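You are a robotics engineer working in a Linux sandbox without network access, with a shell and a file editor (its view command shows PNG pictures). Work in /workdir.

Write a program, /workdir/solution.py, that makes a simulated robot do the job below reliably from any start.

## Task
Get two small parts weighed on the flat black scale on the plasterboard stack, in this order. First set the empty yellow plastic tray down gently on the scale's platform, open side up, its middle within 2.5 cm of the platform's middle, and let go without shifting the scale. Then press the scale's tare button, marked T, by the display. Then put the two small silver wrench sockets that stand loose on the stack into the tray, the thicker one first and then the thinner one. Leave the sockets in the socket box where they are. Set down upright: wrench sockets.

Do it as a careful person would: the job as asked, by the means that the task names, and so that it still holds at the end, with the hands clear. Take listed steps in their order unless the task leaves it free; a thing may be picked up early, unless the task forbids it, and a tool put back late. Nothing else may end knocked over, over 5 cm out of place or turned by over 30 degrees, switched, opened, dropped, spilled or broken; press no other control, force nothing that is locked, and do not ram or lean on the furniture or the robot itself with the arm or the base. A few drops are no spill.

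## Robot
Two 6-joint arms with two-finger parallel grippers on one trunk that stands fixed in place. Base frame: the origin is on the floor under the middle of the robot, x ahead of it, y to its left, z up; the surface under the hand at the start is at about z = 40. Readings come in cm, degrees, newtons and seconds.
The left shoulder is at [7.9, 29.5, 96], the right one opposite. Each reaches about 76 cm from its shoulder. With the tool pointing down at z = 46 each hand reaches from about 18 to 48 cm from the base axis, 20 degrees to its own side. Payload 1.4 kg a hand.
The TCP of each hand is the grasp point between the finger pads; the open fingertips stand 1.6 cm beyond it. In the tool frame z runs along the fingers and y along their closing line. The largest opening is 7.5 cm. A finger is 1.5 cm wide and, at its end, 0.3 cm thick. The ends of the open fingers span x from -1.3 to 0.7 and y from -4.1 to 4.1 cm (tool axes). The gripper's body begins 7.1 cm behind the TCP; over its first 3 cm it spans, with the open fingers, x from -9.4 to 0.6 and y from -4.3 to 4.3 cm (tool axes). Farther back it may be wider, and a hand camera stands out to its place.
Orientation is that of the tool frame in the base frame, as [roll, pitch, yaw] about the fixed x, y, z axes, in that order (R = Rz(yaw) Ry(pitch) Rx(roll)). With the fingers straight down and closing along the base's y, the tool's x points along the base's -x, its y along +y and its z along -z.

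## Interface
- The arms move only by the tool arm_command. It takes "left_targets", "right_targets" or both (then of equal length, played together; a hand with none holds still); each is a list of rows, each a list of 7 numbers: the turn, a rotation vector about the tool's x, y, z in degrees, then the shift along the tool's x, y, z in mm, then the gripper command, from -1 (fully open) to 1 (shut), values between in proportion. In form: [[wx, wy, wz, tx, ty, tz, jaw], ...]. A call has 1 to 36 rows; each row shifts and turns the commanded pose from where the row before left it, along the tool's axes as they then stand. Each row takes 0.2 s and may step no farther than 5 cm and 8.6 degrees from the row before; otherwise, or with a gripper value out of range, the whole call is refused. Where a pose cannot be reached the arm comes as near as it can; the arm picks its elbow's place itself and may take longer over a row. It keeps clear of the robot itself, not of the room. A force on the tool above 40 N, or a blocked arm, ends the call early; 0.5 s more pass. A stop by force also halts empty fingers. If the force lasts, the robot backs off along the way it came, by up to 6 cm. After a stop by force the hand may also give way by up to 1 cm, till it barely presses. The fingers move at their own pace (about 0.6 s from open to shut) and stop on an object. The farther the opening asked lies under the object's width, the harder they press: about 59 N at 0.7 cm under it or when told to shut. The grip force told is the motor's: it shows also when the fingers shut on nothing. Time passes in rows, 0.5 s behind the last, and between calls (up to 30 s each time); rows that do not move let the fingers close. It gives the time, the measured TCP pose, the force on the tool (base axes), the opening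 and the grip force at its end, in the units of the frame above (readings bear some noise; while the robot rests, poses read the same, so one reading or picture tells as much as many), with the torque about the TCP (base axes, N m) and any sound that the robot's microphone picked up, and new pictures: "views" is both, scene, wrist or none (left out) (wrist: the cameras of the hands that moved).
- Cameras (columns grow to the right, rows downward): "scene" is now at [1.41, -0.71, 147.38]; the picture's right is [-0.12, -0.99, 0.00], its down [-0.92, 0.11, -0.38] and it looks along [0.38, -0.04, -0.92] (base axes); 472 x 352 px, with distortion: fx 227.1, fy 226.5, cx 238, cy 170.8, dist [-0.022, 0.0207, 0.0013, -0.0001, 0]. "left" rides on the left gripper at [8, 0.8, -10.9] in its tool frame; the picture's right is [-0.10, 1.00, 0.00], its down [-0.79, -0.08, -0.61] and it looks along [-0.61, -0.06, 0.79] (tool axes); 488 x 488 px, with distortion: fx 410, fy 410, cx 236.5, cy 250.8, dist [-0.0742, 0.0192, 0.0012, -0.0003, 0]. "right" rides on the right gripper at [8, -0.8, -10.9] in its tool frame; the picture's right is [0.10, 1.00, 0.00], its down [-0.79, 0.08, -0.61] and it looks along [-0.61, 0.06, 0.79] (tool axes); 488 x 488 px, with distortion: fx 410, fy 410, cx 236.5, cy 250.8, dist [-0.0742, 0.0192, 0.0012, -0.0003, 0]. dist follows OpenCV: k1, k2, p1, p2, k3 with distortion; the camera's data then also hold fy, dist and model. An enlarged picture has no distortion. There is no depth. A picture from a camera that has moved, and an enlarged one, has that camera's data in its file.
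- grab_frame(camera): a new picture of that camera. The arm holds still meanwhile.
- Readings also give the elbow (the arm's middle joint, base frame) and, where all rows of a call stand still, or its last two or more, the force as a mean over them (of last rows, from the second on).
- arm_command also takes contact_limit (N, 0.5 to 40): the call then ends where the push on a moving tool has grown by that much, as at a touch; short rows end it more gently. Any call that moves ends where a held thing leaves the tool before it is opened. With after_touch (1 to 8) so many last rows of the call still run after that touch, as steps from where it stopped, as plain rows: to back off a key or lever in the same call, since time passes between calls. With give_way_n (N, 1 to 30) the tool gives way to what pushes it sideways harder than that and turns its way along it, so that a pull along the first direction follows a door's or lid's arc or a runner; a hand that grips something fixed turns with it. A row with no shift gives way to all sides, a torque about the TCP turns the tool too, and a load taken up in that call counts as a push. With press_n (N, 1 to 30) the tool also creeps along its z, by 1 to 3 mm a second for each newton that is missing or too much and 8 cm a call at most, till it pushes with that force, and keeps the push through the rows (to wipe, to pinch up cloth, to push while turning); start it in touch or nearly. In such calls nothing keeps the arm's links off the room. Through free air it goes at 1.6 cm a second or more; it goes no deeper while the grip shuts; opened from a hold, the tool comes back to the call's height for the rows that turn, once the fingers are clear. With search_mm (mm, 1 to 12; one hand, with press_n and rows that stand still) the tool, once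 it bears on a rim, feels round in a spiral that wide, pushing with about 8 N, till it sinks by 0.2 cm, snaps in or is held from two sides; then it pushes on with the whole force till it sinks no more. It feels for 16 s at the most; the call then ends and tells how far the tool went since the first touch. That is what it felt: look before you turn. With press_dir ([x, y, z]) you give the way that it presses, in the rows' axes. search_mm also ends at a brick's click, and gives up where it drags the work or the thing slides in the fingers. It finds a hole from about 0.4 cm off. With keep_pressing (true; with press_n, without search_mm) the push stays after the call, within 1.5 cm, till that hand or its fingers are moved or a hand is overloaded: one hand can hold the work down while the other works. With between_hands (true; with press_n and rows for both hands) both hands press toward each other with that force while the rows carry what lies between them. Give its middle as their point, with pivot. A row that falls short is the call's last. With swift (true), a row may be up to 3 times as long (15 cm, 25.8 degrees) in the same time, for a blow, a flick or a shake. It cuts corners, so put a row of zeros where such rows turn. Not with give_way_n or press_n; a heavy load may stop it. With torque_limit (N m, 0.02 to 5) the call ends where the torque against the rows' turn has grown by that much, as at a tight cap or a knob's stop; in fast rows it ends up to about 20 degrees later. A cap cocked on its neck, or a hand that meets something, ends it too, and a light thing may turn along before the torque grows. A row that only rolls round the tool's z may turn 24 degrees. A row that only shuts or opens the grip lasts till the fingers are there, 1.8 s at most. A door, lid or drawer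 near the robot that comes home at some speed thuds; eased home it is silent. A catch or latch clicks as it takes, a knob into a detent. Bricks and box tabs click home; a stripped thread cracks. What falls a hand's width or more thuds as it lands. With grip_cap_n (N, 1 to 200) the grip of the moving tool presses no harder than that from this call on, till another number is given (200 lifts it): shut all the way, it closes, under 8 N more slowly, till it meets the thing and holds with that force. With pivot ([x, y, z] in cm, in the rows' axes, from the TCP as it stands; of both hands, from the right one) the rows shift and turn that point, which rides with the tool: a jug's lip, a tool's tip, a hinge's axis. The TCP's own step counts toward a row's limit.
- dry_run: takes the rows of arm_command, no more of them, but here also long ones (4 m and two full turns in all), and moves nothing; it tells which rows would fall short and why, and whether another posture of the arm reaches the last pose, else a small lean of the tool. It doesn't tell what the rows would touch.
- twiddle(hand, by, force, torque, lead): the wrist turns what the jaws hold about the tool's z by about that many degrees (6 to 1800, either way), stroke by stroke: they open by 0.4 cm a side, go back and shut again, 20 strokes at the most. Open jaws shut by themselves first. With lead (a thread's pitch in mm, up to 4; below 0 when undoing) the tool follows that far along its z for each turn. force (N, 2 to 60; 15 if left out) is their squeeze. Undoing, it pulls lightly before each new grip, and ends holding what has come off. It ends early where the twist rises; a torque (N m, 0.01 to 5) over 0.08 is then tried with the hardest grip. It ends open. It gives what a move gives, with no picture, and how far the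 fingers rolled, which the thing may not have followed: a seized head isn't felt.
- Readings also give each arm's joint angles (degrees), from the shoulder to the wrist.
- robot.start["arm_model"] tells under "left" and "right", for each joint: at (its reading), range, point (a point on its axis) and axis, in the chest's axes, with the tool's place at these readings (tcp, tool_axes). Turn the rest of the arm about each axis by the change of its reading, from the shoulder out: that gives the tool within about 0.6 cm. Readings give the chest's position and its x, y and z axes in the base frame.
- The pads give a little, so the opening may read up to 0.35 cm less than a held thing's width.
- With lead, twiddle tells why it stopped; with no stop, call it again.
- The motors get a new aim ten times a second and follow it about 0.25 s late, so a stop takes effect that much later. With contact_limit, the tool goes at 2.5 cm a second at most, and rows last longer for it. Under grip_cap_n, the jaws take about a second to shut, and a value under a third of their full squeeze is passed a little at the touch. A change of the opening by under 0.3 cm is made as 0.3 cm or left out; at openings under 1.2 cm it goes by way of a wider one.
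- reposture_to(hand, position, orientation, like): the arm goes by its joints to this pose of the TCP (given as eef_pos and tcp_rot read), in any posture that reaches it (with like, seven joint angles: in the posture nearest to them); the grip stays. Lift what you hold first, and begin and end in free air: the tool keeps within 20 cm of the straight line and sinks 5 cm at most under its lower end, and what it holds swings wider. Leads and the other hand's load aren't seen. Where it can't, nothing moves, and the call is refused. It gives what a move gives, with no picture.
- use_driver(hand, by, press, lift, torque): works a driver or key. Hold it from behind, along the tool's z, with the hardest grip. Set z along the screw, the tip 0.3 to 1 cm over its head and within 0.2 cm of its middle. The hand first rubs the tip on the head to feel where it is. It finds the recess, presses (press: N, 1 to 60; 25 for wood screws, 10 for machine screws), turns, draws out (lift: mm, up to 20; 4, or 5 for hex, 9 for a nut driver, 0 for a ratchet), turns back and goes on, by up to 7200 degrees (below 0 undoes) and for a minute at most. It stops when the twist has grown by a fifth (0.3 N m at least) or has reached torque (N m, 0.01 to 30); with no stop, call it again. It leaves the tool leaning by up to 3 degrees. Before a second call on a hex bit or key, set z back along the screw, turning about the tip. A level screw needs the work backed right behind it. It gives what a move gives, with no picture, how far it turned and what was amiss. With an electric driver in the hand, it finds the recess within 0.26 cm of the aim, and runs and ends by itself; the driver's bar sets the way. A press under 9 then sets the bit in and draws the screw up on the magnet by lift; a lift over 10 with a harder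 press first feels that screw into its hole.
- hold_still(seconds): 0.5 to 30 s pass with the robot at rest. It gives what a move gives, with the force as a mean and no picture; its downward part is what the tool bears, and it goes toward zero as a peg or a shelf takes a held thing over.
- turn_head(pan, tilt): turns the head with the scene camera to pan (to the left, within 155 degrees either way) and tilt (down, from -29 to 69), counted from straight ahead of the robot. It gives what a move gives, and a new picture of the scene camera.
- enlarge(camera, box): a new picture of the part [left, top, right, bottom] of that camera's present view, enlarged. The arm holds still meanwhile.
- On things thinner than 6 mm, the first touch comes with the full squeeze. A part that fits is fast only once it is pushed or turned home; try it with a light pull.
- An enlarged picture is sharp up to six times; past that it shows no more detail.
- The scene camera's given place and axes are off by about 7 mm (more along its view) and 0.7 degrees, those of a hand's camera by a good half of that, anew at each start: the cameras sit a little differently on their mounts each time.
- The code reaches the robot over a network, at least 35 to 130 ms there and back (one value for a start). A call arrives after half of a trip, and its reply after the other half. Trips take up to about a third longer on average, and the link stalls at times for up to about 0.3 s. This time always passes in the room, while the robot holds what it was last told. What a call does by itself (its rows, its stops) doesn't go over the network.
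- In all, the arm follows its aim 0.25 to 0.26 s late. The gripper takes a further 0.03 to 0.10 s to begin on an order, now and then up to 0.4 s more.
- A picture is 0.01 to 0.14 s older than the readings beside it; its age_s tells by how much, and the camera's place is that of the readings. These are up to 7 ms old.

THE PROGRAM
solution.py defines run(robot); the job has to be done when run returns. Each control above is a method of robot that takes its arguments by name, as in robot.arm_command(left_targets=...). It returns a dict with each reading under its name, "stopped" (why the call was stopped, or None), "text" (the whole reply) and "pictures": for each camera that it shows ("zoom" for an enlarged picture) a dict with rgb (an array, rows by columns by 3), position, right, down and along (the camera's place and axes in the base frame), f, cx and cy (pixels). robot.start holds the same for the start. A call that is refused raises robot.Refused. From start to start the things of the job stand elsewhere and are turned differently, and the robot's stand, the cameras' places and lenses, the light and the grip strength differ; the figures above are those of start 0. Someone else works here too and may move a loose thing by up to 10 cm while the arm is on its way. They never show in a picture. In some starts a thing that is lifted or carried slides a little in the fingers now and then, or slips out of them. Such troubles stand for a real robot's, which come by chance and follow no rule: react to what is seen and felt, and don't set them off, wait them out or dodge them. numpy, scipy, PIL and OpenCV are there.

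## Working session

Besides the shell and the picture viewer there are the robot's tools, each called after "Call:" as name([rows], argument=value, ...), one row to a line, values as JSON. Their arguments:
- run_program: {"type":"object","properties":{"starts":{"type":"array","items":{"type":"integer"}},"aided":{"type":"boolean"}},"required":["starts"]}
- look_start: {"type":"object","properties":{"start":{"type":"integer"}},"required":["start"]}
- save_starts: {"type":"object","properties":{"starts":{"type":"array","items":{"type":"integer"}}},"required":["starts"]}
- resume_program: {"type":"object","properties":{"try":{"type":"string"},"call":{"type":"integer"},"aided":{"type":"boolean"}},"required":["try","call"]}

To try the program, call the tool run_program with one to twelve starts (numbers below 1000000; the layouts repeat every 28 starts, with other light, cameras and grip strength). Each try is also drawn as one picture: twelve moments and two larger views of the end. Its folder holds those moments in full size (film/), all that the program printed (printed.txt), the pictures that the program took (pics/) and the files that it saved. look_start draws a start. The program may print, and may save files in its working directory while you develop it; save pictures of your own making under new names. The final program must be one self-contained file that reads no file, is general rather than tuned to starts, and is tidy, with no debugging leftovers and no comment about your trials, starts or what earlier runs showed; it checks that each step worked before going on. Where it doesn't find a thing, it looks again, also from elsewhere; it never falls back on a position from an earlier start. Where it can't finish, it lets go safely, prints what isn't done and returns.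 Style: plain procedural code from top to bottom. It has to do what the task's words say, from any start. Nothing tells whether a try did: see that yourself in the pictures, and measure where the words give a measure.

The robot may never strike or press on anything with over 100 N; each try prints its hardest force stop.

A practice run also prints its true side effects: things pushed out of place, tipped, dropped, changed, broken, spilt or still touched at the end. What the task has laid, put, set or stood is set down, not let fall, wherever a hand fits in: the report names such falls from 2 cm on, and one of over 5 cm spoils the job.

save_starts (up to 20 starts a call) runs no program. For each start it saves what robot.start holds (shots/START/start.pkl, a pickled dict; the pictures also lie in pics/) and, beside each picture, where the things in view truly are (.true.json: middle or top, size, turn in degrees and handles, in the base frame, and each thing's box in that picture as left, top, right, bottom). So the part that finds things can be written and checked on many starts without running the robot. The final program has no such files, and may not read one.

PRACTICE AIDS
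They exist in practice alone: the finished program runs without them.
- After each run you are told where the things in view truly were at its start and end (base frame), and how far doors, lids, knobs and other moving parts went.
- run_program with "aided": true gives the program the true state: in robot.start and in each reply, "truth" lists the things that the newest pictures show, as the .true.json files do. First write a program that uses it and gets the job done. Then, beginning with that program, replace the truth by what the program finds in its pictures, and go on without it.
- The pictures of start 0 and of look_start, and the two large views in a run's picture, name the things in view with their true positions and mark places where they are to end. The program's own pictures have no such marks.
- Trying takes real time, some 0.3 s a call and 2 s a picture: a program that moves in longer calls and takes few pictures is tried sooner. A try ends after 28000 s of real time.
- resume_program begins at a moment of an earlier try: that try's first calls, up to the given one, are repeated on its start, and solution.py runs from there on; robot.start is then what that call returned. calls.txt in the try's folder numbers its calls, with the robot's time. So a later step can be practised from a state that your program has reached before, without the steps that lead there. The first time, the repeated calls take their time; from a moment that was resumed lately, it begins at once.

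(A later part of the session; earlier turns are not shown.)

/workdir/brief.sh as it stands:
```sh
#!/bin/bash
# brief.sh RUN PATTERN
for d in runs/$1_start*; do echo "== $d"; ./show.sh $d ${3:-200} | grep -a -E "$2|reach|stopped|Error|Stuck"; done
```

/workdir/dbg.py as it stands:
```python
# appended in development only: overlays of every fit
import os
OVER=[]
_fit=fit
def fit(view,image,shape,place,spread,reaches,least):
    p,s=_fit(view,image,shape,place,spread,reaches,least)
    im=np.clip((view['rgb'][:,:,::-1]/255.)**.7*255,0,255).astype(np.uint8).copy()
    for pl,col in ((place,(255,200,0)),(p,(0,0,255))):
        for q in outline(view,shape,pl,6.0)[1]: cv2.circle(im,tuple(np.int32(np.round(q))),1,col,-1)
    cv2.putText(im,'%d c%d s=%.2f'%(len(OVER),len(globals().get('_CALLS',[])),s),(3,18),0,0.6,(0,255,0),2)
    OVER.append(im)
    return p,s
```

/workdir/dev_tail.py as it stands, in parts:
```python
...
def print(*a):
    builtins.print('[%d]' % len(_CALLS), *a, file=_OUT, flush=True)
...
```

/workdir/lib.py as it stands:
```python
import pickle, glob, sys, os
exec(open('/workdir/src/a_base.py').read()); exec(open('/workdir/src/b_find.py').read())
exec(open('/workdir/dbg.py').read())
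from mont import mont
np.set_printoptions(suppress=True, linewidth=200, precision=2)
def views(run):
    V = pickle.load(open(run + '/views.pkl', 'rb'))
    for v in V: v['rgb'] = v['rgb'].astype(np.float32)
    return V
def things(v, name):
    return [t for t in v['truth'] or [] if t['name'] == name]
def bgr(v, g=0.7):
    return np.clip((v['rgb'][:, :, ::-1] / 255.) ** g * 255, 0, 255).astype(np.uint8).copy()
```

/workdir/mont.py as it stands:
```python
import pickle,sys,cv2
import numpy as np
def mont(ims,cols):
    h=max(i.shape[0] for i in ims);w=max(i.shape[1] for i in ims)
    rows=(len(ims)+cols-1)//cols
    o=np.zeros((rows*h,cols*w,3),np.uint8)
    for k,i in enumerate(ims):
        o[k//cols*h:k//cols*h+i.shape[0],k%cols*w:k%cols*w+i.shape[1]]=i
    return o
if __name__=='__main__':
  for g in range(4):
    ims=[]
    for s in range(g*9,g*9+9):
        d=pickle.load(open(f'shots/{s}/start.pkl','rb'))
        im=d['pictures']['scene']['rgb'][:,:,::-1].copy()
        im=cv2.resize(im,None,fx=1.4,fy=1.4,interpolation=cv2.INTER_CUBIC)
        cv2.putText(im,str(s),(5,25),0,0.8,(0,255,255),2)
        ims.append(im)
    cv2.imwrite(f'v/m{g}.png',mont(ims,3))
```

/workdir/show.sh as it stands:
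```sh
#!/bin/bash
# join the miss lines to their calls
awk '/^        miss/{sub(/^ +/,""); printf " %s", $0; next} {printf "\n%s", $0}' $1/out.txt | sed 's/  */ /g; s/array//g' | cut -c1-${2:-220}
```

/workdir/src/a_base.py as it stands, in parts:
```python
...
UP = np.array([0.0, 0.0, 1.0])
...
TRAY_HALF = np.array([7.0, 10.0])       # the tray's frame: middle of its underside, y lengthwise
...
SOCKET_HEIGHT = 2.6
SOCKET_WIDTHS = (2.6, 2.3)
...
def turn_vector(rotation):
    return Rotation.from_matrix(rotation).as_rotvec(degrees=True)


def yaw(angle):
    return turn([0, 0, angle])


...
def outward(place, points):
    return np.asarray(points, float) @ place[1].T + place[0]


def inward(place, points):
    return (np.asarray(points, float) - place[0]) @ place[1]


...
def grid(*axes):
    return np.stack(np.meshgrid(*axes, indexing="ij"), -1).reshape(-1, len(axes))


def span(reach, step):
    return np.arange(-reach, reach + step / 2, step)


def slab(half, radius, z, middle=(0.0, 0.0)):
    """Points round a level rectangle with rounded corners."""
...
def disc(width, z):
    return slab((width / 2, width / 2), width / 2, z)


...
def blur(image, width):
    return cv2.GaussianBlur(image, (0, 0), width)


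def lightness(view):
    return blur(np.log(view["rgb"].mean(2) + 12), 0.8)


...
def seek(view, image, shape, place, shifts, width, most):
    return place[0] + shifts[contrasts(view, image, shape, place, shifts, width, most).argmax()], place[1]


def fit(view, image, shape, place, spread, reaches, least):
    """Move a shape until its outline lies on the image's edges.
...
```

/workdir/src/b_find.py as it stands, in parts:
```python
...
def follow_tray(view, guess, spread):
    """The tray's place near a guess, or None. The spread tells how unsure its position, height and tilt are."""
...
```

```bash
cd /workdir && ls runs | tail -20 && ./brief.sh 013 "peek|tray|spare" 230 | head -90
```

```text
004_start3
005_start0
005_start6
006_start0
007_start0
008_start0
008_start3
009_start0
010_start0
011_start10
011_start3
012_start1
012_start13
012_start18
012_start3
012_start4
012_start6
013_start1
013_start13
013_start4
== runs/013_start1
[12] spare 2.0 right 0 2.0 36
[15] on tray ('err', [-0.9, 0.42, 1.79], [-0.2, 3.4, 2.8])
[17] on tray ('err', [-0.84, 0.51, 1.91], [-0.7, 3.6, 2.3])
[19] on tray ('err', [-0.85, 0.42, 1.8], [-0.6, 3.7, 2.3])
[22] peek (([ 0.42, -0.32, -0.33]), ([ 0. , -2.6, -0.5])) 0.24 ['TRUE', ([51.7, -18.2, 42.3], -178.0, [40.0, 44.5])]
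[24] tray [ 53.36 -17.25 44.6 ] [ 52.69 -17.47 44.01] [ 52.48 -17.83 44.01] [-0.4 1. 1.1] 0.24 ['TRUE', ([51.0, -18.3, 46.2], -178.0, [43.8, 48.6])]
[25] peek (([ 0.42, -0.28, -0.38]), ([ 0.1, -2.7, -0.4])) 0.24 ['TRUE', ([51.0, -18.3, 46.2], -178.0, [43.8, 48.6])]
[27] tray [50.84 4.4 44.4 ] [50.85 3.77 44.16] [51.19 2.34 44.16] [-1. 0.5 2.5] 0.24 ['TRUE', ([49.9, 1.7, 45.7], -179.0, [42.7, 48.7])]
[28] peek (([ 0.58, -0.25, -0.49]), ([-0. , -3.6, -0.6])) 0.24 ['TRUE', ([49.9, 1.7, 45.7], -179.0, [42.7, 48.7])]
[30] tray [50.75 7.36 43.8 ] [50.76 6.95 43.42] [50.79 6.75 43.42] [-0.9 0.1 0.2] 0.24 ['TRUE', ([49.6, 6.2, 44.8], 180.0, [41.8, 47.8])]
[31] peek (([ 0.15, -0.27, -0.16]), ([-0.5, -2.3, -0.2])) 0.24 ['TRUE', ([49.6, 6.2, 44.8], 180.0, [41.8, 47.8])]
[33] tray [50.72 7.34 43.2 ] [50.95 7.34 43.29] [51.02 7.21 43.29] [-0.1 -0.4 0.7] 0.24 ['TRUE', ([49.8, 6.6, 44.7], -180.0, [41.8, 47.5])]
[34] peek (([ 0.15, -0.29, -0.19]), ([-0.2, -2.3, -0.4])) 0.24 ['TRUE', ([49.8, 6.6, 44.7], -180.0, [41.8, 47.5])]
[36] peek (([ 0.12, -0.29, -0.16]), ([-0.2, -2.1, -0.4])) 0.28 ['TRUE', ([49.6, 6.7, 44.6], -180.0, [41.8, 47.4])]
[38] peek (([ 0.26, -0.29, -0.24]), ([ 0.6, -1.9, -0.4])) 0.3 ['TRUE', ([50.0, 7.3, 44.3], -180.0, [41.8, 46.7])]
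[40] peek (([ 0.29, -0.29, -0.28]), ([ 0.7, -2. , -0.5])) 0.3 ['TRUE', ([50.0, 7.3, 44.3], -180.0, [41.8, 46.7])]
[42] peek (([ 0.54, -0.29, -0.41]), ([ 1.5, -2.3, 0.3])) 0.32 ['TRUE', ([50.3, 7.7, 44.0], -179.0, [41.8, 46.3])]
[56] tray in scale [ 1.1 -0.44 0. ] -0.1 ['TRUE', ([50.3, 7.5, 44.0], -179.0, [41.8, 46.3])]
[56] spare 2.0 left 0 0.0 20
[59] on tray ('err', [-2.29, 0.79, -0.13], [-1.0, -0.0, -0.6])
[61] on tray ('err', [-2.13, 0.71, -0.14], [-1.2, 0.1, -0.4])
[63] on tray ('err', [-1.07, 1.15, -0.65], [-0.7, 0.0, 0.3])
[67] peek (([ 0.7 , -0.17, -0.17]), ([-0.2, 0. , -2. ])) 0.24 ['TRUE', ([50.3, 7.4, 44.1], -179.0, [41.8, 46.4])]
[69] tray [52.02 8.39 44.6 ] [51.31 8.77 43.88] [51.08 8.56 43.88] [0.6 0.9 0.9] 0.24 ['TRUE', ([49.5, 7.7, 46.1], -179.0, [43.7, 48.5])]
[70] peek (([ 0.66, -0.17, -0.17]), ([-0.2, 0.1, -1.7])) 0.24 ['TRUE', ([49.5, 7.7, 46.1], -179.0, [43.7, 48.5])]
[72] tray [50.79 4.35 44.4 ] [50.72 4.6 44.35] [50.96 4.73 44.35] [0.8 0.2 2. ] 0.24 ['TRUE', ([49.2, 3.9, 46.6], -179.0, [44.3, 49.0])]
[73] peek (([ 0.59, -0.16, -0.14]), ([-0.1, 0.1, -1.3])) 0.24 ['TRUE', ([49.2, 3.9, 46.6], -179.0, [44.3, 49.0])]
[75] tray [50.88 7.54 43.8 ] [50.85 7.73 43.68] [50.62 7.55 43.68] [0.7 0.4 0.8] 0.24 ['TRUE', ([49.0, 6.7, 45.9], -179.0, [43.6, 48.3])]
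[76] peek (([ 0.31, -0.18, -0.1 ]), ([-0.1, -0.5, -1.8])) 0.24 ['TRUE', ([49.0, 6.7, 45.9], -179.0, [43.6, 48.3])]
[78] tray [50.88 7.54 43.2 ] [51.19 7.4 43.5 ] [51.43 7.34 43.5 ] [-0.4 -0.5 1. ] 0.24 ['TRUE', ([49.6, 6.6, 45.8], -179.0, [43.4, 48.2])]
[79] peek (([ 0.19, -0.17, -0.04]), ([ 0.2, -0.6, -1.4])) 0.24 ['TRUE', ([49.6, 6.6, 45.8], -179.0, [43.4, 48.2])]
[81] peek (([ 0.61, -0.22, -0.13]), ([ 0.3, 0.1, -1.5])) 0.3 ['TRUE', ([49.5, 6.6, 45.6], -179.0, [43.3, 48.0])]
[83] peek (([ 0.67, -0.23, -0.16]), ([ 0.1, 0.1, -1.8])) 0.3 ['TRUE', ([48.9, 6.8, 44.3], -179.0, [42.0, 46.5])]
[85] peek None 0.32 ['TRUE', ([49.0, 6.8, 44.1], -179.0, [41.8, 46.5])]
[87] peek (([ 0.04, -0.26, -0.03]), ([ 0.8, 0.1, -0.4])) 0.32 ['TRUE', ([49.7, 6.6, 44.0], -179.0, [41.8, 46.3])]
[94] tray in scale [ 0.53 -1.55 0. ] 0.3 ['TRUE', ([49.8, 6.6, 44.0], -179.0, [41.8, 46.3])]
== runs/013_start13
[12] spare 2.0 right 0 2.0 26
[15] on tray ('err', [-0.49, -1.22, 0.14], [-2.5, 1.3, 0.4])
[17] on tray ('err', [-0.34, -1.53, 0.3], [-2.5, 1.5, 0.5])
[19] on tray ('err', [-0.26, -1.62, 0.22], [-1.5, 1.7, 0.7])
[22] peek (([ 0.16, -0.19, -0.16]), ([-0.5, -0.8, -0.4])) 0.25 ['TRUE', ([53.2, -30.2, 42.2], -178.0, [40.0, 44.5])]
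[24] tray [ 53.52 -31.71 44.6 ] [ 52.96 -31.81 44.13] [ 52.67 -31.62 44.13] [-0.4 1. 2.1] 0.25 ['TRUE', ([52.6, -30.3, 46.2], -178.0, [43.7, 48.7])]
[25] peek (([ 0.13, -0.2 , -0.14]), ([-0.9, -1.2, -0.7])) 0.25 ['TRUE', ([52.6, -30.3, 46.2], -178.0, [43.7, 48.7])]
[27] tray [49.01 -2.58 44.4 ] [48.72 -3.16 43.97] [48.31 -4.04 43.97] [-1.3 0.4 3.7] 0.25 ['TRUE', ([48.8, -2.9, 45.5], -178.0, [42.4, 48.6])]
[28] peek (([ 0.01, -0.2 , 0.02]), ([-1.1, -1.5, -0.8])) 0.25 ['TRUE', ([48.8, -2.9, 45.5], -178.0, [42.4, 48.6])]
[30] tray [48.76 0.35 43.8 ] [48.59 -0.19 43.5 ] [48.7 -0.35 43.5 ] [-0.8 0.2 0.7] 0.25 ['TRUE', ([49.2, 0.8, 44.9], 179.0, [41.9, 48.0])]
[31] peek (([ 0.05, -0.09, 0.02]), ([-1.1, -1.7, 0.9])) 0.25 ['TRUE', ([49.2, 0.8, 44.9], 179.0, [41.9, 48.0])]
[33] tray [48.73 0.35 43.2 ] [48.85 0.37 43.2 ] [48.88 0.32 43.2 ] [-0.2 -0.3 0.8] 0.25 ['TRUE', ([49.4, 1.4, 44.7], 179.0, [41.8, 47.6])]
[34] peek (([ 0.03, -0.19, -0. ]), ([-1.2, -1.6, -0.6])) 0.25 ['TRUE', ([49.4, 1.4, 44.7], 179.0, [41.8, 47.6])]
[36] peek (([ 0.03, -0.09, 0.04]), ([-1.2, -1.8, 0.8])) 0.29 ['TRUE', ([49.4, 1.5, 44.7], 179.0, [41.8, 47.5])]
[38] peek (([-0.17, -0.14, 0.21]), ([-1. , -1.5, -0. ])) 0.29 ['TRUE', ([49.8, 1.9, 44.3], 180.0, [41.8, 46.8])]
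[40] peek (([-0.25, -0.16, 0.26]), ([-1.1, -1. , -0.3])) 0.29 ['TRUE', ([49.8, 2.0, 44.3], 180.0, [41.8, 46.8])]
[42] peek (([-0.17, -0.19, 0.22]), ([-0.2, -1.6, 0. ])) 0.32 ['TRUE', ([50.0, 2.2, 44.0], -179.0, [41.8, 46.3])]
[48] tray in scale [ 1.03 -0.74 0. ] -0.5 ['TRUE', ([50.0, 2.3, 44.0], -180.0, [41.8, 46.3])]
== runs/013_start4
[12] spare 2.0 right 0 0.0 20
[15] on tray ('err', [-3.39, 0.37, 1.51], [0.3, 0.2, 5.1])
[17] on tray ('err', [-3.53, 0.19, 1.51], [0.4, 0.3, 5.2])
[19] on tray ('err', [-3.58, 0.04, 1.38], [0.3, 0.2, 5.7])
[22] peek (([ 0.05, -0.39, -0.12]), ([ 0.2, -1. , -0.6])) 0.24 ['TRUE', ([44.8, -20.7, 42.3], -179.0, [40.0, 44.5])]
[24] tray [ 48.45 -20.09 44.6 ] [ 47.98 -20.13 44.2 ] [ 42.86 -21.67 44.2 ] [-0.3 0.7 0.8] 0.24 ['TRUE', ([44.2, -20.7, 46.4], -179.0, [44.0, 48.8])]
[25] peek (([-0.14, 0.2 , 0.2 ]), ([-0.3, 0.2, -1.2])) 0.24 ['TRUE', ([44.2, -20.7, 46.4], -179.0, [44.0, 48.8])]
[27] tray [42.4 -2.49 44.4 ] [42.02 -2.96 44.29] [42.17 -3.69 44.29] [-0.6 0.7 1.7] 0.24 ['TRUE', ([43.7, -2.8, 46.3], -179.0, [43.7, 48.9])]
[28] peek (([-0.14, 0.21, 0.18]), ([-0.2, 0.2, -1.1])) 0.24 ['TRUE', ([43.7, -2.8, 46.3], -179.0, [43.7, 48.9])]
[30] tray [42.29 0.5 43.8 ] [42. 0.37 43.7 ] [42.04 0.16 43.7 ] [-0.8 0.5 1. ] 0.24 ['TRUE', ([43.7, 1.2, 45.7], -180.0, [43.0, 48.3])]
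[31] peek (([-0.2 , 0.21, 0.2 ]), ([-0.3, -0. , -1.3])) 0.24 ['TRUE', ([43.7, 1.2, 45.7], -180.0, [43.0, 48.3])]
[33] tray [42.36 0.49 43.2 ] [42.52 0.5 43.18] [42.49 0.48 43.18] [-0.3 -0.2 1.1] 0.24 ['TRUE', ([44.1, 1.5, 45.1], -180.0, [42.4, 47.8])]
[34] peek (([-0.21, 0.2 , 0.2 ]), ([-0.3, -0. , -1.3])) 0.24 ['TRUE', ([44.1, 1.5, 45.1], -180.0, [42.4, 47.8])]
[36] peek (([-0.19, 0.22, 0.16]), ([-0.3, 0.1, -1.3])) 0.29 ['TRUE', ([44.1, 1.5, 45.1], -180.0, [42.3, 47.8])]
[38] peek (([-0.1 , -0.38, 0.05]), ([ 0.2, -0.7, -0.6])) 0.29 ['TRUE', ([44.3, 1.7, 44.4], 180.0, [41.8, 47.0])]
[40] peek (([-0.09, -0.38, 0.04]), ([ 0.1, -0.8, -0.6])) 0.29 ['TRUE', ([44.2, 1.7, 44.3], -180.0, [41.8, 46.9])]
[42] peek (([ 0.03, -0.37, -0.19]), ([ 0.6, -0.9, -0.5])) 0.31 ['TRUE', ([44.8, 2.2, 44.0], -180.0, [41.8, 46.3])]
[48] tray in scale [ 0.72 -0.66 -0. ] -0.4 ['TRUE', ([44.8, 2.3, 44.0], -180.0, [41.8, 46.3])]
```

View /workdir/start0/pics/000_scene.png

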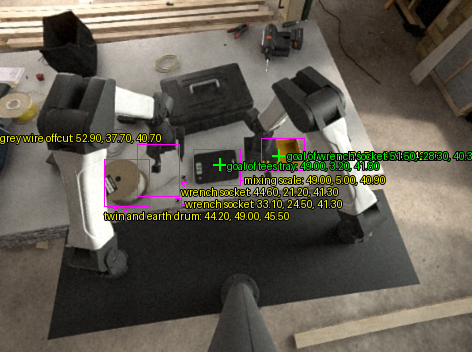

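```bash
cd /workdir && cat > t_tilt.py <<'E'
from lib import *
for run in sorted(glob.glob('runs/01[23]_start*')):
    print(run)
    for v in views(run):
        if v['cam']!='scene' or v['half']!=17: continue
        t=things(v,'tees tray')
        if not t or 'centre' not in t[0]: continue
        t=t[0]
        if t['foot_top_z'][0]<41: continue
        g=(np.array(v['middle'],float),yaw(t['yaw']+180))
        if abs(g[0][2]-41.8)<1e-6: g=(np.r_[g[0][:2]+[0,-1.4],41.8],g[1])
        out=[]
        for spread in ((3,0.6,5),(3,3,10)):
            p=follow_tray(v,g,spread)
            if p is None: out.append(None); continue
            c=outward(p,np.r_[slab(TRAY_HALF,1,4.5),slab(TRAY_HALF-.5,.8,0)])
            out.append((turn_vector(p[1])[:2].round(1), round(p[0][2],1), round(np.ptp(c[:,2]),1)))
        print(v['call'],'true z',round(t['centre'][2]-2.25,2),'span',round(np.ptp(t['foot_top_z']),1),'guess z',g[0][2].round(1),out)
E
python t_tilt.py 2>&1 | sed 's/array//g; s/np.float64//g'
```

```text
runs/012_start1
Traceback (most recent call last):
  File "/workdir/t_tilt.py", line 5, in <module>
    if v['cam']!='scene' or v['half']!=17: continue
                            ^^^^^^^^^^^^^
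ValueError: The truth value of an  with more than one element is ambiguous. Use a.any() or a.all()
```

```bash
cd /workdir && sed -i "s/v\['half'\]!=17/np.ndim(v['half']) or v['half']!=17/" t_tilt.py && python t_tilt.py 2>&1 | sed 's/array//g; s/np.float64//g'
```

```text
runs/012_start1
32 true z 43.35 span 5.1 guess z 43.3 [(([ 0.2, -0.5]), (43.2), (4.7)), (([ 0.5, -1.1]), (43.1), (4.9))]
34 true z 43.15 span 5.7 guess z 43.8 [(([-3.9, -1.5]), (44.0), (6.1)), (([-4.1, -0.4]), (44.5), (6.0))]
36 true z 42.35 span 5.7 guess z 43.2 [(([-3.1, -2.4]), (43.4), (6.1)), (([-3.8, -2.6]), (43.4), (6.3))]
38 true z 42.25 span 5.4 guess z 43.0 [(([-2.7, -2.9]), (43.2), (6.0)), (([-2.9, -3.1]), (43.3), (6.1))]
40 true z 42.05 span 5.1 guess z 41.8 [(([-1.7, -5.1]), (42.5), (6.2)), (([-2.3, -4.5]), (43.0), (6.3))]
46 true z 41.75 span 4.5 guess z 41.8 [(([ 0.2, -3.2]), (42.5), (5.3)), (([-0.3, -2.4]), (42.7), (5.1))]
54 true z 41.75 span 4.5 guess z 41.8 [(([-0.3, -4.1]), (42.5), (5.5)), (([-0.8, -4. ]), (42.7), (5.7))]
66 true z 42.15 span 4.6 guess z 43.6 [(([-1.1, -3.8]), (43.1), (5.7)), (([-0.8, -5.3]), (42.9), (6.0))]
68 true z 42.35 span 4.8 guess z 43.8 [(([ 0.6, -3.1]), (43.3), (5.4)), (([ 0.4, -4.7]), (43.1), (5.7))]
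70 true z 41.95 span 4.7 guess z 43.3 [(([-1.3, -3.4]), (42.9), (5.7)), (([-1.2, -4.7]), (42.7), (6.0))]
72 true z 41.95 span 4.7 guess z 43.2 [(([-0.8, -3.5]), (43.0), (5.6)), (([-0.7, -4.2]), (42.9), (5.7))]
74 true z 41.75 span 4.5 guess z 41.8 [(([-0.1, -4. ]), (42.4), (5.5)), (([-0.2, -4. ]), (42.6), (5.5))]
81 true z 41.75 span 4.5 guess z 41.8 [(([-0.1, -3.7]), (42.4), (5.4)), (([ 0. , -3.4]), (42.5), (5.3))]
93 true z 43.25 span 5.3 guess z 43.4 [(([ 0.2, -1.8]), (43.5), (5.0)), (([ 0.4, -1.8]), (43.6), (5.0))]
95 true z 43.65 span 5.0 guess z 43.8 [(([ 0.5, -3.3]), (44.2), (5.4)), (([ 1. , -3.5]), (44.3), (5.6))]
97 true z 43.25 span 4.7 guess z 43.3 [(([-0.1, -5.1]), (43.7), (5.7)), (([-0. , -5.8]), (43.8), (5.9))]
99 true z 42.85 span 4.7 guess z 42.9 [(([-0.4, -5.5]), (43.3), (5.9)), (([-0.2, -6.6]), (43.4), (6.1))]
101 true z 41.95 span 4.8 guess z 41.8 [(([ 0.9, -4.4]), (42.4), (5.8)), (([ 0.9, -4.4]), (42.6), (5.8))]
107 true z 41.75 span 4.5 guess z 41.8 [(([ 0.1, -4.1]), (42.4), (5.5)), (([-0.3, -3.9]), (42.5), (5.5))]
119 true z 41.75 span 4.5 guess z 41.8 [(([-0. , -4.1]), (42.4), (5.5)), (([-0.3, -3.9]), (42.5), (5.5))]
runs/012_start13
23 true z 43.45 span 5.0 guess z 43.7 [(([-0.4, -2.7]), (43.1), (5.3)), (([ 0.3, -4.6]), (42.7), (5.6))]
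25 true z 42.95 span 6.2 guess z 43.7 [(([-5. , -0.2]), (43.7), (6.2)), (([-5.6, -0.1]), (43.8), (6.4))]
27 true z 42.45 span 5.8 guess z 43.3 [(([-4.4, -0.7]), (43.3), (6.1)), (([-5. , -0.5]), (43.4), (6.3))]
29 true z 42.25 span 5.4 guess z 43.0 [(([-3.4, -1.8]), (43.0), (6.0)), (([-3.9, -2.6]), (42.9), (6.3))]
31 true z 42.05 span 4.9 guess z 41.8 [(([-2.2, -3.3]), (42.4), (6.0)), (([-2.9, -2.8]), (42.7), (6.1))]
37 true z 41.75 span 4.5 guess z 41.8 [(([-1. , -3.5]), (42.4), (5.6)), (([-1.3, -3.4]), (42.5), (5.7))]
51 true z 41.75 span 4.5 guess z 41.8 [(([-1.2, -3.6]), (42.4), (5.7)), (([-1.2, -3.5]), (42.5), (5.7))]
runs/012_start18
23 true z 43.35 span 5.1 guess z 43.5 [(([-2.8,  0.8]), (43.2), (5.6)), (([-2.3, -0.9]), (42.7), (5.5))]
25 true z 43.55 span 5.2 guess z 43.8 [(([-2. , -0.4]), (43.8), (5.3)), (([-2.2, -0.5]), (43.8), (5.3))]
27 true z 42.75 span 5.1 guess z 43.1 [(([-2.2, -1. ]), (43.0), (5.5)), (([-2.3, -1.2]), (43.0), (5.5))]
29 true z 42.15 span 5.1 guess z 42.4 [(([-1.8, -0.5]), (42.4), (5.2)), (([-2. , -0.7]), (42.4), (5.3))]
31 true z 41.95 span 4.8 guess z 41.8 [(([-1.4, -2. ]), (41.9), (5.4)), (([-1.6, -1.9]), (42.0), (5.4))]
37 true z 41.75 span 4.5 guess z 41.8 [(([ 0.2, -0.9]), (42.0), (4.8)), (([ 0.1, -0.8]), (42.1), (4.7))]
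51 true z 41.75 span 4.5 guess z 41.8 [(([ 0.1, -0.9]), (42.0), (4.7)), (([ 0.1, -0.8]), (42.0), (4.7))]
runs/012_start3
23 true z 43.65 span 4.9 guess z 43.8 [(([-2.6, -2.2]), (43.6), (5.8)), (([-2.3, -3. ]), (43.4), (5.9))]
25 true z 43.35 span 5.4 guess z 43.8 [(([-2.6, -0.8]), (44.3), (5.5)), (([-3.3, -0.8]), (44.6), (5.8))]
27 true z 42.75 span 5.4 guess z 43.3 [(([-2.4, -1.3]), (43.9), (5.6)), (([-3.4, -0.7]), (44.2), (5.8))]
29 true z 42.15 span 5.3 guess z 42.6 [(([-1.8, -1.9]), (43.3), (5.5)), (([-2.7, -1.6]), (43.6), (5.7))]
31 true z 41.95 span 4.8 guess z 41.8 [(([-0.7, -3.1]), (42.8), (5.4)), (([-1.9, -2.7]), (43.3), (5.7))]
37 true z 41.75 span 4.5 guess z 41.8 [(([-0.3, -3.2]), (42.9), (5.4)), (([-0.3, -2.9]), (43.2), (5.3))]
51 true z 41.75 span 4.5 guess z 41.8 [(([-0.1, -3.4]), (42.8), (5.3)), (([-0.4, -3. ]), (43.1), (5.3))]
runs/012_start4
23 true z 43.55 span 4.8 guess z 43.7 [(([-3.6,  1.8]), (43.0), (6.1)), (([-2.8, -0.1]), (42.4), (5.5))]
25 true z 43.65 span 5.3 guess z 43.8 [(([-3.2,  2.7]), (43.2), (6.1)), (([-2.9,  2.3]), (42.9), (6.0))]
27 true z 43.05 span 5.3 guess z 43.3 [(([-3.9, -2.5]), (42.9), (6.4)), (([-4. , -3.8]), (42.7), (6.6))]
29 true z 42.25 span 5.4 guess z 42.5 [(([-4. , -1.8]), (42.1), (6.2)), (([-3.9, -3. ]), (41.9), (6.5))]
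31 true z 42.05 span 5.0 guess z 41.8 [(([-2.3, -2.7]), (41.7), (5.9)), (([-2.7, -3.7]), (41.7), (6.2))]
37 true z 41.75 span 4.5 guess z 41.8 [(([-1. , -2.5]), (41.5), (5.4)), (([-1.1, -3.4]), (41.4), (5.6))]
49 true z 41.75 span 4.5 guess z 41.8 [(([-1.1, -2.4]), (41.5), (5.4)), (([-1.1, -3.4]), (41.4), (5.6))]
runs/012_start6
32 true z 43.85 span 5.0 guess z 43.8 [(([2.6, 6.5]), (43.6), (6.8)), (([ 0.5, -1.6]), (39.9), (5.0))]
34 true z 43.25 span 5.4 guess z 43.6 [(([-1.7,  7.2]), (43.2), (6.6)), (([-1.9,  4.5]), (41.7), (6.1))]
36 true z 42.35 span 5.4 guess z 42.7 [(([-2.1,  5.7]), (42.4), (6.5)), (([-3.4,  1.8]), (40.8), (6.0))]
38 true z 42.15 span 5.1 guess z 42.4 [(([-0.9,  5.2]), (42.1), (6.0)), (([-1.8,  0.5]), (40.4), (5.2))]
40 true z 41.85 span 4.7 guess z 41.8 [(([0.2, 3.7]), (41.5), (5.4)), (([-0.6, -1.6]), (39.9), (5.1))]
47 true z 41.75 span 4.5 guess z 41.8 [(([-0.2,  1.1]), (40.5), (4.8)), (([ 0.2, -2.9]), (39.5), (5.2))]
59 true z 43.45 span 5.3 guess z 43.3 [(([-0.7,  7.5]), (42.6), (6.5)), (([-1.1,  4.3]), (40.9), (5.9))]
61 true z 44.05 span 4.8 guess z 43.8 [(([0.8, 3. ]), (43.0), (5.5)), (([-1.3, -0.9]), (41.6), (5.1))]
63 true z 43.05 span 4.8 guess z 42.9 [(([-0.2,  2.4]), (42.2), (5.1)), (([-0.5, -2.2]), (40.6), (5.2))]
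65 true z 43.55 span 5.3 guess z 43.2 [(([-0.8,  1.4]), (42.5), (5.1)), (([-2. , -2.7]), (41.2), (5.8))]
67 true z 41.85 span 4.7 guess z 41.8 [(([0.6, 2.2]), (41.1), (5.2)), (([-0.5, -2. ]), (39.6), (5.1))]
73 true z 41.75 span 4.5 guess z 41.8 [(([0.1, 1.2]), (40.5), (4.8)), (([ 0. , -2.1]), (39.6), (5.0))]
85 true z 41.75 span 4.5 guess z 41.8 [(([0.2, 1.1]), (40.5), (4.8)), (([-0. , -2.2]), (39.6), (5.0))]
runs/013_start1
24 true z 43.95 span 4.8 guess z 44.0 [(([-1.7, -0.6]), (43.9), (5.2)), (([-1.7, -0.8]), (43.9), (5.3))]
27 true z 43.45 span 6.0 guess z 44.2 [(([-4.1, -0.8]), (44.4), (6.0)), (([-4.3,  0.5]), (44.9), (6.1))]
30 true z 42.55 span 6.0 guess z 43.4 [(([-3.9, -1.4]), (43.6), (6.1)), (([-4.3, -0.8]), (43.9), (6.1))]
33 true z 42.45 span 5.7 guess z 43.3 [(([-3. , -2.4]), (43.4), (6.0)), (([-4. , -3.4]), (43.3), (6.6))]
48 true z 41.75 span 4.5 guess z 41.8 [(([-0. , -3.1]), (42.4), (5.2)), (([-0.4, -2.8]), (42.6), (5.3))]
56 true z 41.75 span 4.5 guess z 41.8 [(([ 0. , -4.5]), (42.4), (5.5)), (([-0.4, -4.9]), (42.6), (5.8))]
69 true z 43.85 span 4.8 guess z 43.9 [(([-0.7, -3.9]), (44.4), (5.6)), (([-1. , -4.2]), (44.5), (5.8))]
72 true z 44.35 span 4.7 guess z 44.3 [(([-0.2, -3.5]), (44.9), (5.4)), (([-0. , -3.8]), (45.1), (5.4))]
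75 true z 43.65 span 4.7 guess z 43.7 [(([ 0.4, -4.8]), (44.3), (5.7)), (([ 0.3, -5.3]), (44.4), (5.8))]
78 true z 43.55 span 4.8 guess z 43.5 [(([-0.8, -5.1]), (44.2), (6.0)), (([-1.1, -6.1]), (44.4), (6.3))]
94 true z 41.75 span 4.5 guess z 41.8 [(([-0.3, -4. ]), (42.4), (5.5)), (([-0.5, -4.1]), (42.5), (5.6))]
runs/013_start13
24 true z 43.95 span 5.0 guess z 44.1 [(([ 1.1, -3.4]), (43.5), (5.6)), (([ 0.6, -5. ]), (43.1), (5.8))]
27 true z 43.25 span 6.2 guess z 44.0 [(([-4.7,  0.2]), (43.9), (6.2)), (([-5. ,  0.2]), (43.9), (6.2))]
30 true z 42.65 span 6.1 guess z 43.5 [(([-4.8, -0.2]), (43.5), (6.1)), (([-5.3, -0.2]), (43.6), (6.3))]
33 true z 42.45 span 5.8 guess z 43.2 [(([-4.2, -0.9]), (43.2), (6.1)), (([-4.8, -1.1]), (43.3), (6.3))]
48 true z 41.75 span 4.5 guess z 41.8 [(([-1.3, -3.6]), (42.4), (5.7)), (([-1.3, -3.3]), (42.6), (5.7))]
runs/013_start4
24 true z 44.15 span 4.8 guess z 44.2 [(([-3.9,  1.1]), (43.5), (6.0)), (([-3., -1.]), (43.0), (5.7))]
27 true z 44.05 span 5.2 guess z 44.3 [(([-2.6,  3.5]), (43.6), (6.2)), (([-2.2,  2.6]), (43.2), (5.8))]
30 true z 43.45 span 5.3 guess z 43.7 [(([-3.3,  3.5]), (43.0), (6.4)), (([-2.8,  2.5]), (42.6), (6.0))]
33 true z 42.85 span 5.4 guess z 43.2 [(([-4. , -1.9]), (42.7), (6.2)), (([-4. , -3.3]), (42.5), (6.5))]
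48 true z 41.75 span 4.5 guess z 41.8 [(([-1.3, -2.6]), (41.4), (5.5)), (([-1.6, -3.6]), (41.3), (5.8))]
```

```bash
cd /workdir && cat mont.py t_show.py; python - <<'E'
from lib import *
ims=[]
for run in ['runs/012_start%d'%s for s in (1,3,4,6,13,18)]:
    V=views(run)
    for v in V[-7:]:
        if v['cam']=='left' and v['points'] is not None or v['cam']=='scene':
            ims.append(cv2.resize(bgr(v),(300,300),interpolation=cv2.INTER_AREA))
print(len(ims))
rows=[np.hstack(ims[i:i+5]) for i in range(0,30,5)]
cv2.imwrite('v/a.png',np.vstack(rows[:4]))
E
```

```text
import pickle,sys,cv2
import numpy as np
def mont(ims,cols):
    h=max(i.shape[0] for i in ims);w=max(i.shape[1] for i in ims)
    rows=(len(ims)+cols-1)//cols
    o=np.zeros((rows*h,cols*w,3),np.uint8)
    for k,i in enumerate(ims):
        o[k//cols*h:k//cols*h+i.shape[0],k%cols*w:k%cols*w+i.shape[1]]=i
    return o
if __name__=='__main__':
  for g in range(4):
    ims=[]
    for s in range(g*9,g*9+9):
        d=pickle.load(open(f'shots/{s}/start.pkl','rb'))
        im=d['pictures']['scene']['rgb'][:,:,::-1].copy()
        im=cv2.resize(im,None,fx=1.4,fy=1.4,interpolation=cv2.INTER_CUBIC)
        cv2.putText(im,str(s),(5,25),0,0.8,(0,255,255),2)
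        ims.append(im)
    cv2.imwrite(f'v/m{g}.png',mont(ims,3))
from lib import *
V=views(sys.argv[1]); lo,hi=int(sys.argv[2]),int(sys.argv[3]); cols=int(sys.argv[4]); sc=float(sys.argv[5])
ims=[]
for v in V:
    if lo<=v['call']<=hi:
        im=cv2.resize(bgr(v),None,fx=sc,fy=sc,interpolation=cv2.INTER_AREA); cv2.putText(im,str(v['call']),(3,16),0,.55,(0,255,0),2); ims.append(im)
cv2.imwrite('v/a.png',mont(ims,cols))
30
```

View /workdir/v/a.png

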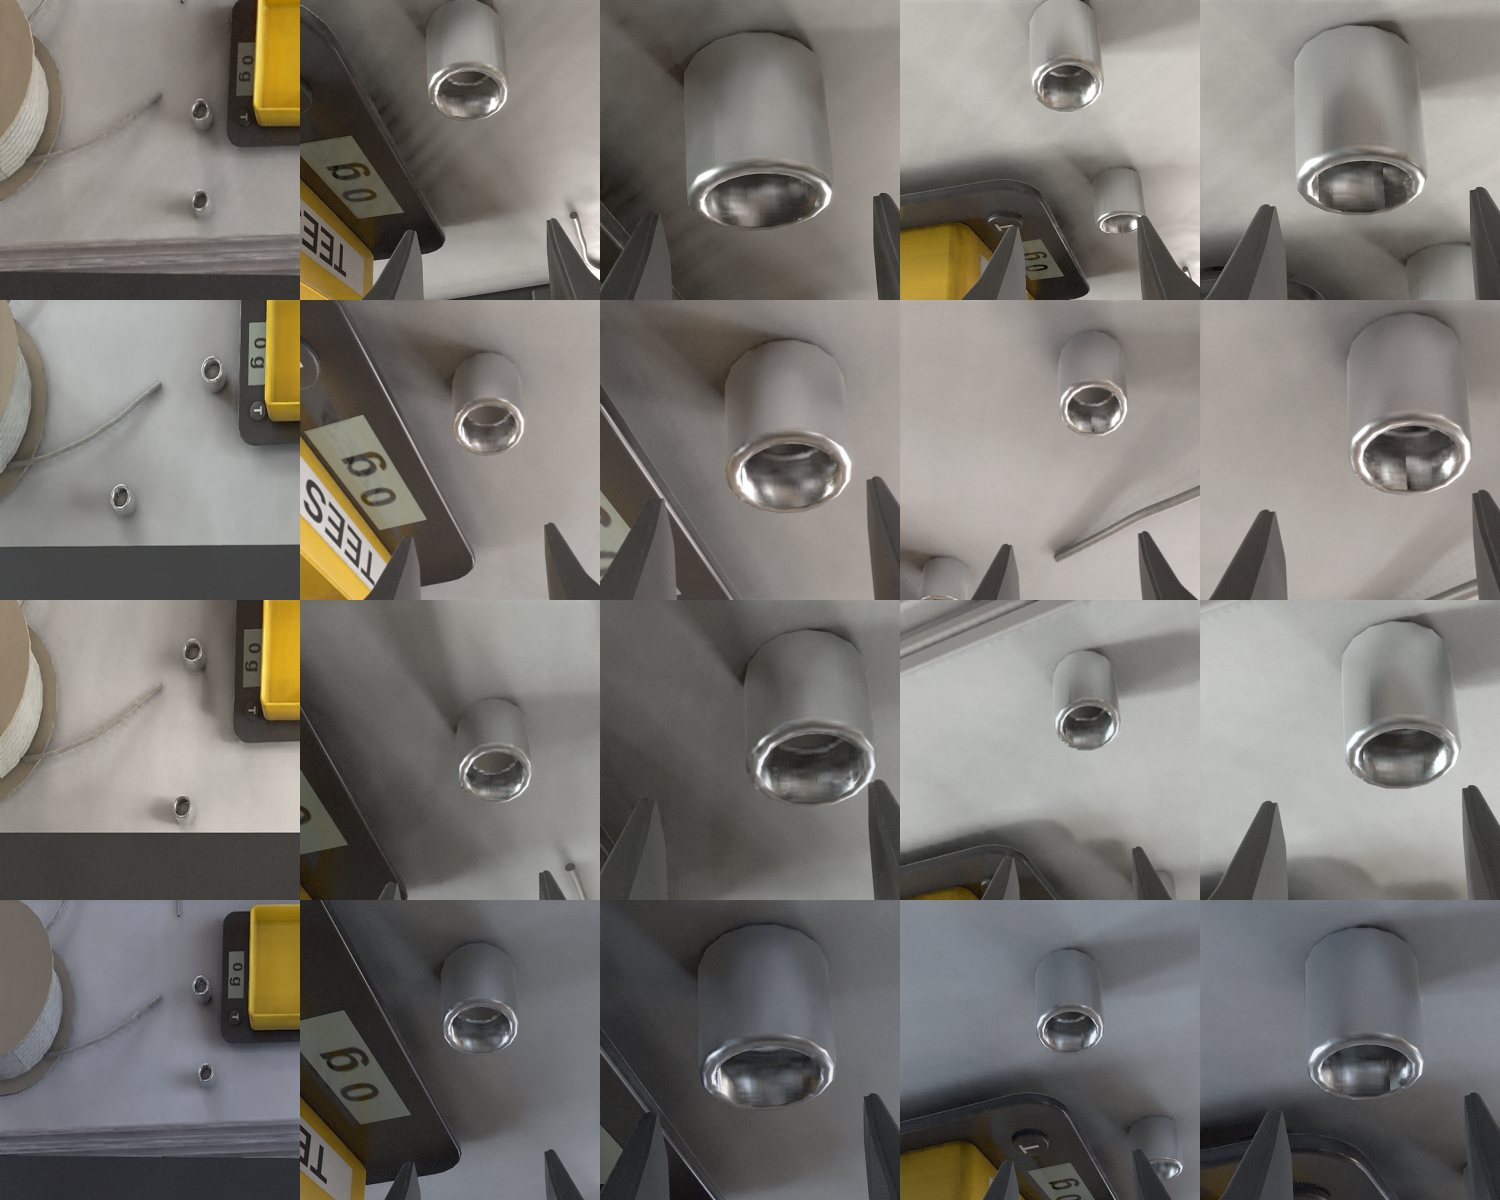

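```bash
cd /workdir && cat > sock_data.py <<'E'
from lib import *
RUNS=['runs/012_start%d'%s for s in (1,3,4,6,13,18)]+['runs/009_start0','runs/011_start10']
def wrist():
    out=[]
    for run in RUNS:
        V=[v for v in views(run) if v['cam']=='left' and v.get('points') is not None][-4:]
        for i,v in enumerate(V):
            v['width']=SOCKET_WIDTHS[i//2]; v['guess']=np.mean(v['points'],0); v['run']=run
            out.append(v)
    return out
E
python - <<'E'
from sock_data import *
W=wrist(); print(len(W))
ims=[]
for k in (1,5,9,12,15,21):
    v=W[k]; L=lightness(v); s=np.hypot(cv2.Sobel(L,-1,1,0),cv2.Sobel(L,-1,0,1))/8
    print(k,v['run'],v['rgb'].shape,np.median(s),v['lens'][0,0])
    ims.append(cv2.cvtColor(np.clip((s/0.05)**.6*255,0,255).astype(np.uint8),cv2.COLOR_GRAY2BGR))
cv2.imwrite('v/a.png',mont(ims,3))
E
```

```text
32
1 runs/012_start1 (488, 488, 3) 0.008916411 1193.2
5 runs/012_start3 (488, 488, 3) 0.008145619 1200.7
9 runs/012_start4 (488, 488, 3) 0.010495858 1300.2
12 runs/012_start6 (488, 488, 3) 0.010011898 818.4
15 runs/012_start6 (488, 488, 3) 0.008991325 1238.0
21 runs/012_start18 (488, 488, 3) 0.0056724297 1216.8
```

View /workdir/v/a.png

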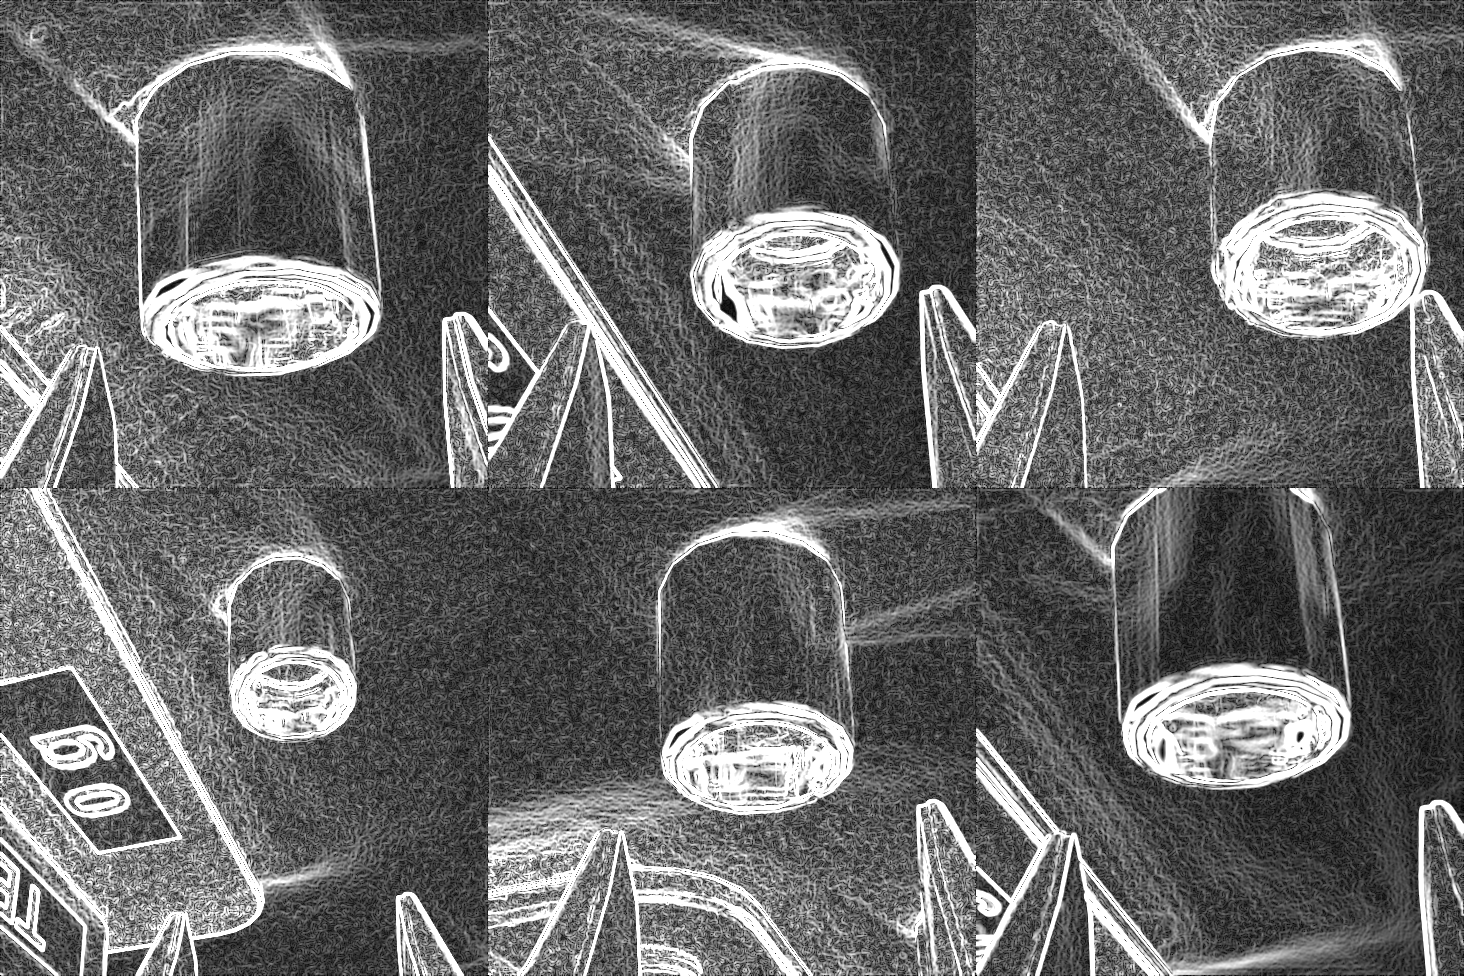

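```bash
cd /workdir && cat > t_sock.py <<'E'
from sock_data import *
def sharpness(view):
    light = lightness(view)
    slopes = [cv2.Sobel(light, -1, *order) / 8 for order in ((1, 0), (0, 1))]
    slope = np.hypot(*[s - blur(s, 4) for s in slopes])
    return slope / max(0.004, float(np.median(slope)))
def glitter(view, gap, level):
    brush = cv2.getStructuringElement(cv2.MORPH_ELLIPSE, (int(gap) | 1, int(gap) | 1))
    return blur(cv2.morphologyEx(np.clip(sharpness(view) / level - 0.5, 0, 1), cv2.MORPH_CLOSE, brush), 0.8)
def socket_shape(width, foot, margin):
    top = SOCKET_HEIGHT
    return [(np.r_[disc(width + 2 * margin, foot), disc(width + 2 * margin, top - 0.12), disc(width - 0.2, top + margin)], 1)]
def follow_socket(view, guess, width, reach):
    pixel = inward(view["place"], guess[0])[2] / view["lens"][0, 0]
    size = width / pixel
    mouth = socket_shape(width, SOCKET_HEIGHT - 0.2, 1.5 * pixel)
    image = glitter(view, size / 5, 5)
    place = seek(view, image, mouth, guess, grid(span(reach, 0.2), span(reach, 0.2), span(1.5, 0.75)), size / 10, 0.7)
    place, s1 = fit(view, image, mouth, place, [2, 2, 2, 3, 3, 0.01], np.maximum(size * np.array([0.2, 0.12, 0.06, 0.04]), 3), 0.08)
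    p1 = place
    place, s2 = fit(view, glitter(view, 7, 2.5), socket_shape(width, 0.0, 1.5 * pixel), place, [1, 1, 1, 4, 4, 0.01], (10, 6, 4, 3), 0.06)
    return p1, s1, place, s2
import time
for v in wrist():
    g=(v['guess']-SOCKET_HEIGHT*UP,np.eye(3)); t=time.time()
    p1,s1,p,s=follow_socket(v,g,v['width'],3.4)
    top=lambda p: outward(p,SOCKET_HEIGHT*UP)-v['guess']
    print(v['run'][5:],v['width'],top(p1),round(s1,2),'|',top(p),turn_vector(p[1]).round(1),round(s,2),round(time.time()-t,2))
cv2.imwrite('v/a.png',mont([cv2.resize(o,None,fx=.6,fy=.6,interpolation=cv2.INTER_AREA) for o in OVER[1::2][:24]],6))
E
python t_sock.py
```

```text
012_start1 2.6 [-0.04 -0.02  0.49] 0.77 | [-0.22  0.    0.67] [-0.1  4.5 -0. ] 0.76 0.07
012_start1 2.6 [-0.08 -0.15  0.65] 0.64 | [-0.26 -0.12  0.74] [ 1.   3.3 -0. ] 0.74 0.09
012_start1 2.3 [-0.53 -0.01  0.6 ] 0.79 | [-1.01  0.09  1.12] [-1.5  1.5 -0. ] 0.71 0.05
012_start1 2.3 [-0.56 -0.04  0.71] 0.68 | [-0.72  0.03  0.81] [-0.6  2.1 -0. ] 0.69 0.08
012_start3 2.6 [ 0.98  0.41 -0.57] 0.77 | [ 0.74  0.49 -0.25] [-0.3  2.4 -0. ] 0.81 0.06
012_start3 2.6 [ 0.86  0.31 -0.39] 0.7 | [ 0.65  0.38 -0.23] [-0.2  1.1 -0. ] 0.77 0.09
012_start3 2.3 [ 0.12  0.84 -0.07] 0.78 | [0.03 0.87 0.15] [-0.   3.2 -0.1] 0.83 0.06
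012_start3 2.3 [ 0.17  0.77 -0.23] 0.72 | [ 0.1   0.8  -0.12] [-0.1  2.8 -0. ] 0.8 0.09
012_start4 2.6 [ 1.02  0.73 -0.71] 0.82 | [ 0.76  0.8  -0.36] [ 0.5  2.1 -0. ] 0.83 0.06
012_start4 2.6 [ 1.05  0.78 -0.64] 0.51 | [ 0.88  0.8  -0.48] [ 1.   3.4 -0.1] 0.76 0.09
012_start4 2.3 [ 0.25  0.67 -0.24] 0.79 | [-0.23  0.81  0.39] [0.2 2.3 0. ] 0.8 0.06
012_start4 2.3 [ 0.27  0.76 -0.21] 0.69 | [-0.01  0.85  0.04] [-0.4  2.  -0. ] 0.81 0.08
012_start6 2.6 [ 0.41  0.19 -0.18] 0.75 | [0.15 0.28 0.12] [ 0.4  4.  -0.1] 0.84 0.06
012_start6 2.6 [0.18 0.04 0.1 ] 0.51 | [0.16 0.05 0.12] [ 0.5  4.8 -0. ] 0.86 0.09
012_start6 2.3 [-0.01  0.09 -0.01] 0.85 | [-0.19  0.14  0.21] [0.6 4.1 0. ] 0.91 0.06
012_start6 2.3 [-0.02  0.06  0.12] 0.85 | [-0.1   0.09  0.2 ] [0.9 4.9 0. ] 0.76 0.08
012_start13 2.6 [-0.05  0.29 -0.08] 0.8 | [-0.01  0.31 -0.04] [-1.6  3.1 -0.1] 0.77 0.06
012_start13 2.6 [ 0.08  0.24 -0.34] 0.69 | [ 0.16  0.25 -0.38] [-0.9  3.6 -0.1] 0.74 0.09
012_start13 2.3 [-0.19  0.46 -0.21] 0.8 | [-0.37  0.5   0.04] [ 0.2  1.4 -0. ] 0.81 0.06
012_start13 2.3 [-0.08  0.43 -0.34] 0.7 | [-0.08  0.43 -0.27] [ 0.3  3.3 -0. ] 0.88 0.09
012_start18 2.6 [-0.22  0.08 -0.18] 0.8 | [-0.08  0.06 -0.24] [-0.3  5.7 -0.2] 0.71 0.06
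012_start18 2.6 [-0.13 -0.06 -0.28] 0.64 | [-0.02 -0.09 -0.31] [-0.6  4.3 -0. ] 0.71 0.09
012_start18 2.3 [-0.15  0.02 -0.37] 0.76 | [-0.58  0.13  0.1 ] [-1.4  2.  -0. ] 0.85 0.06
012_start18 2.3 [-0.17 -0.08 -0.34] 0.74 | [-0.38 -0.01 -0.19] [-1.1  1.7 -0. ] 0.84 0.08
009_start0 2.6 [0.22 0.39 0.28] 0.64 | [0.19 0.4  0.28] [ 0.6  3.6 -0. ] 0.86 0.1
009_start0 2.6 [ 1.78  0.09 -1.85] 0.83 | [ 1.39  0.19 -1.5 ] [0.9 4.6 0. ] 0.78 0.09
009_start0 2.3 [-0.12  0.51  0.17] 0.8 | [-0.41  0.59  0.4 ] [0.9 5.7 0. ] 0.85 0.09
009_start0 2.3 [-0.05  0.4   0.25] 0.75 | [-0.31  0.48  0.44] [1.2 6.1 0. ] 0.83 0.1
011_start10 2.6 [ 0.84  0.27 -0.37] 0.66 | [ 0.58  0.37 -0.24] [-0.3  2.3 -0. ] 0.7 0.1
011_start10 2.6 [ 2.34  0.   -1.83] 0.68 | [ 2.15  0.06 -1.63] [0.1 1.4 0. ] 0.71 0.09
011_start10 2.3 [ 0.47  0.52 -0.3 ] 0.71 | [ 0.27  0.59 -0.14] [0.  2.1 0. ] 0.87 0.09
011_start10 2.3 [ 0.41  0.59 -0.22] 0.72 | [ 0.34  0.61 -0.14] [0.5 3.2 0. ] 0.87 0.09
```

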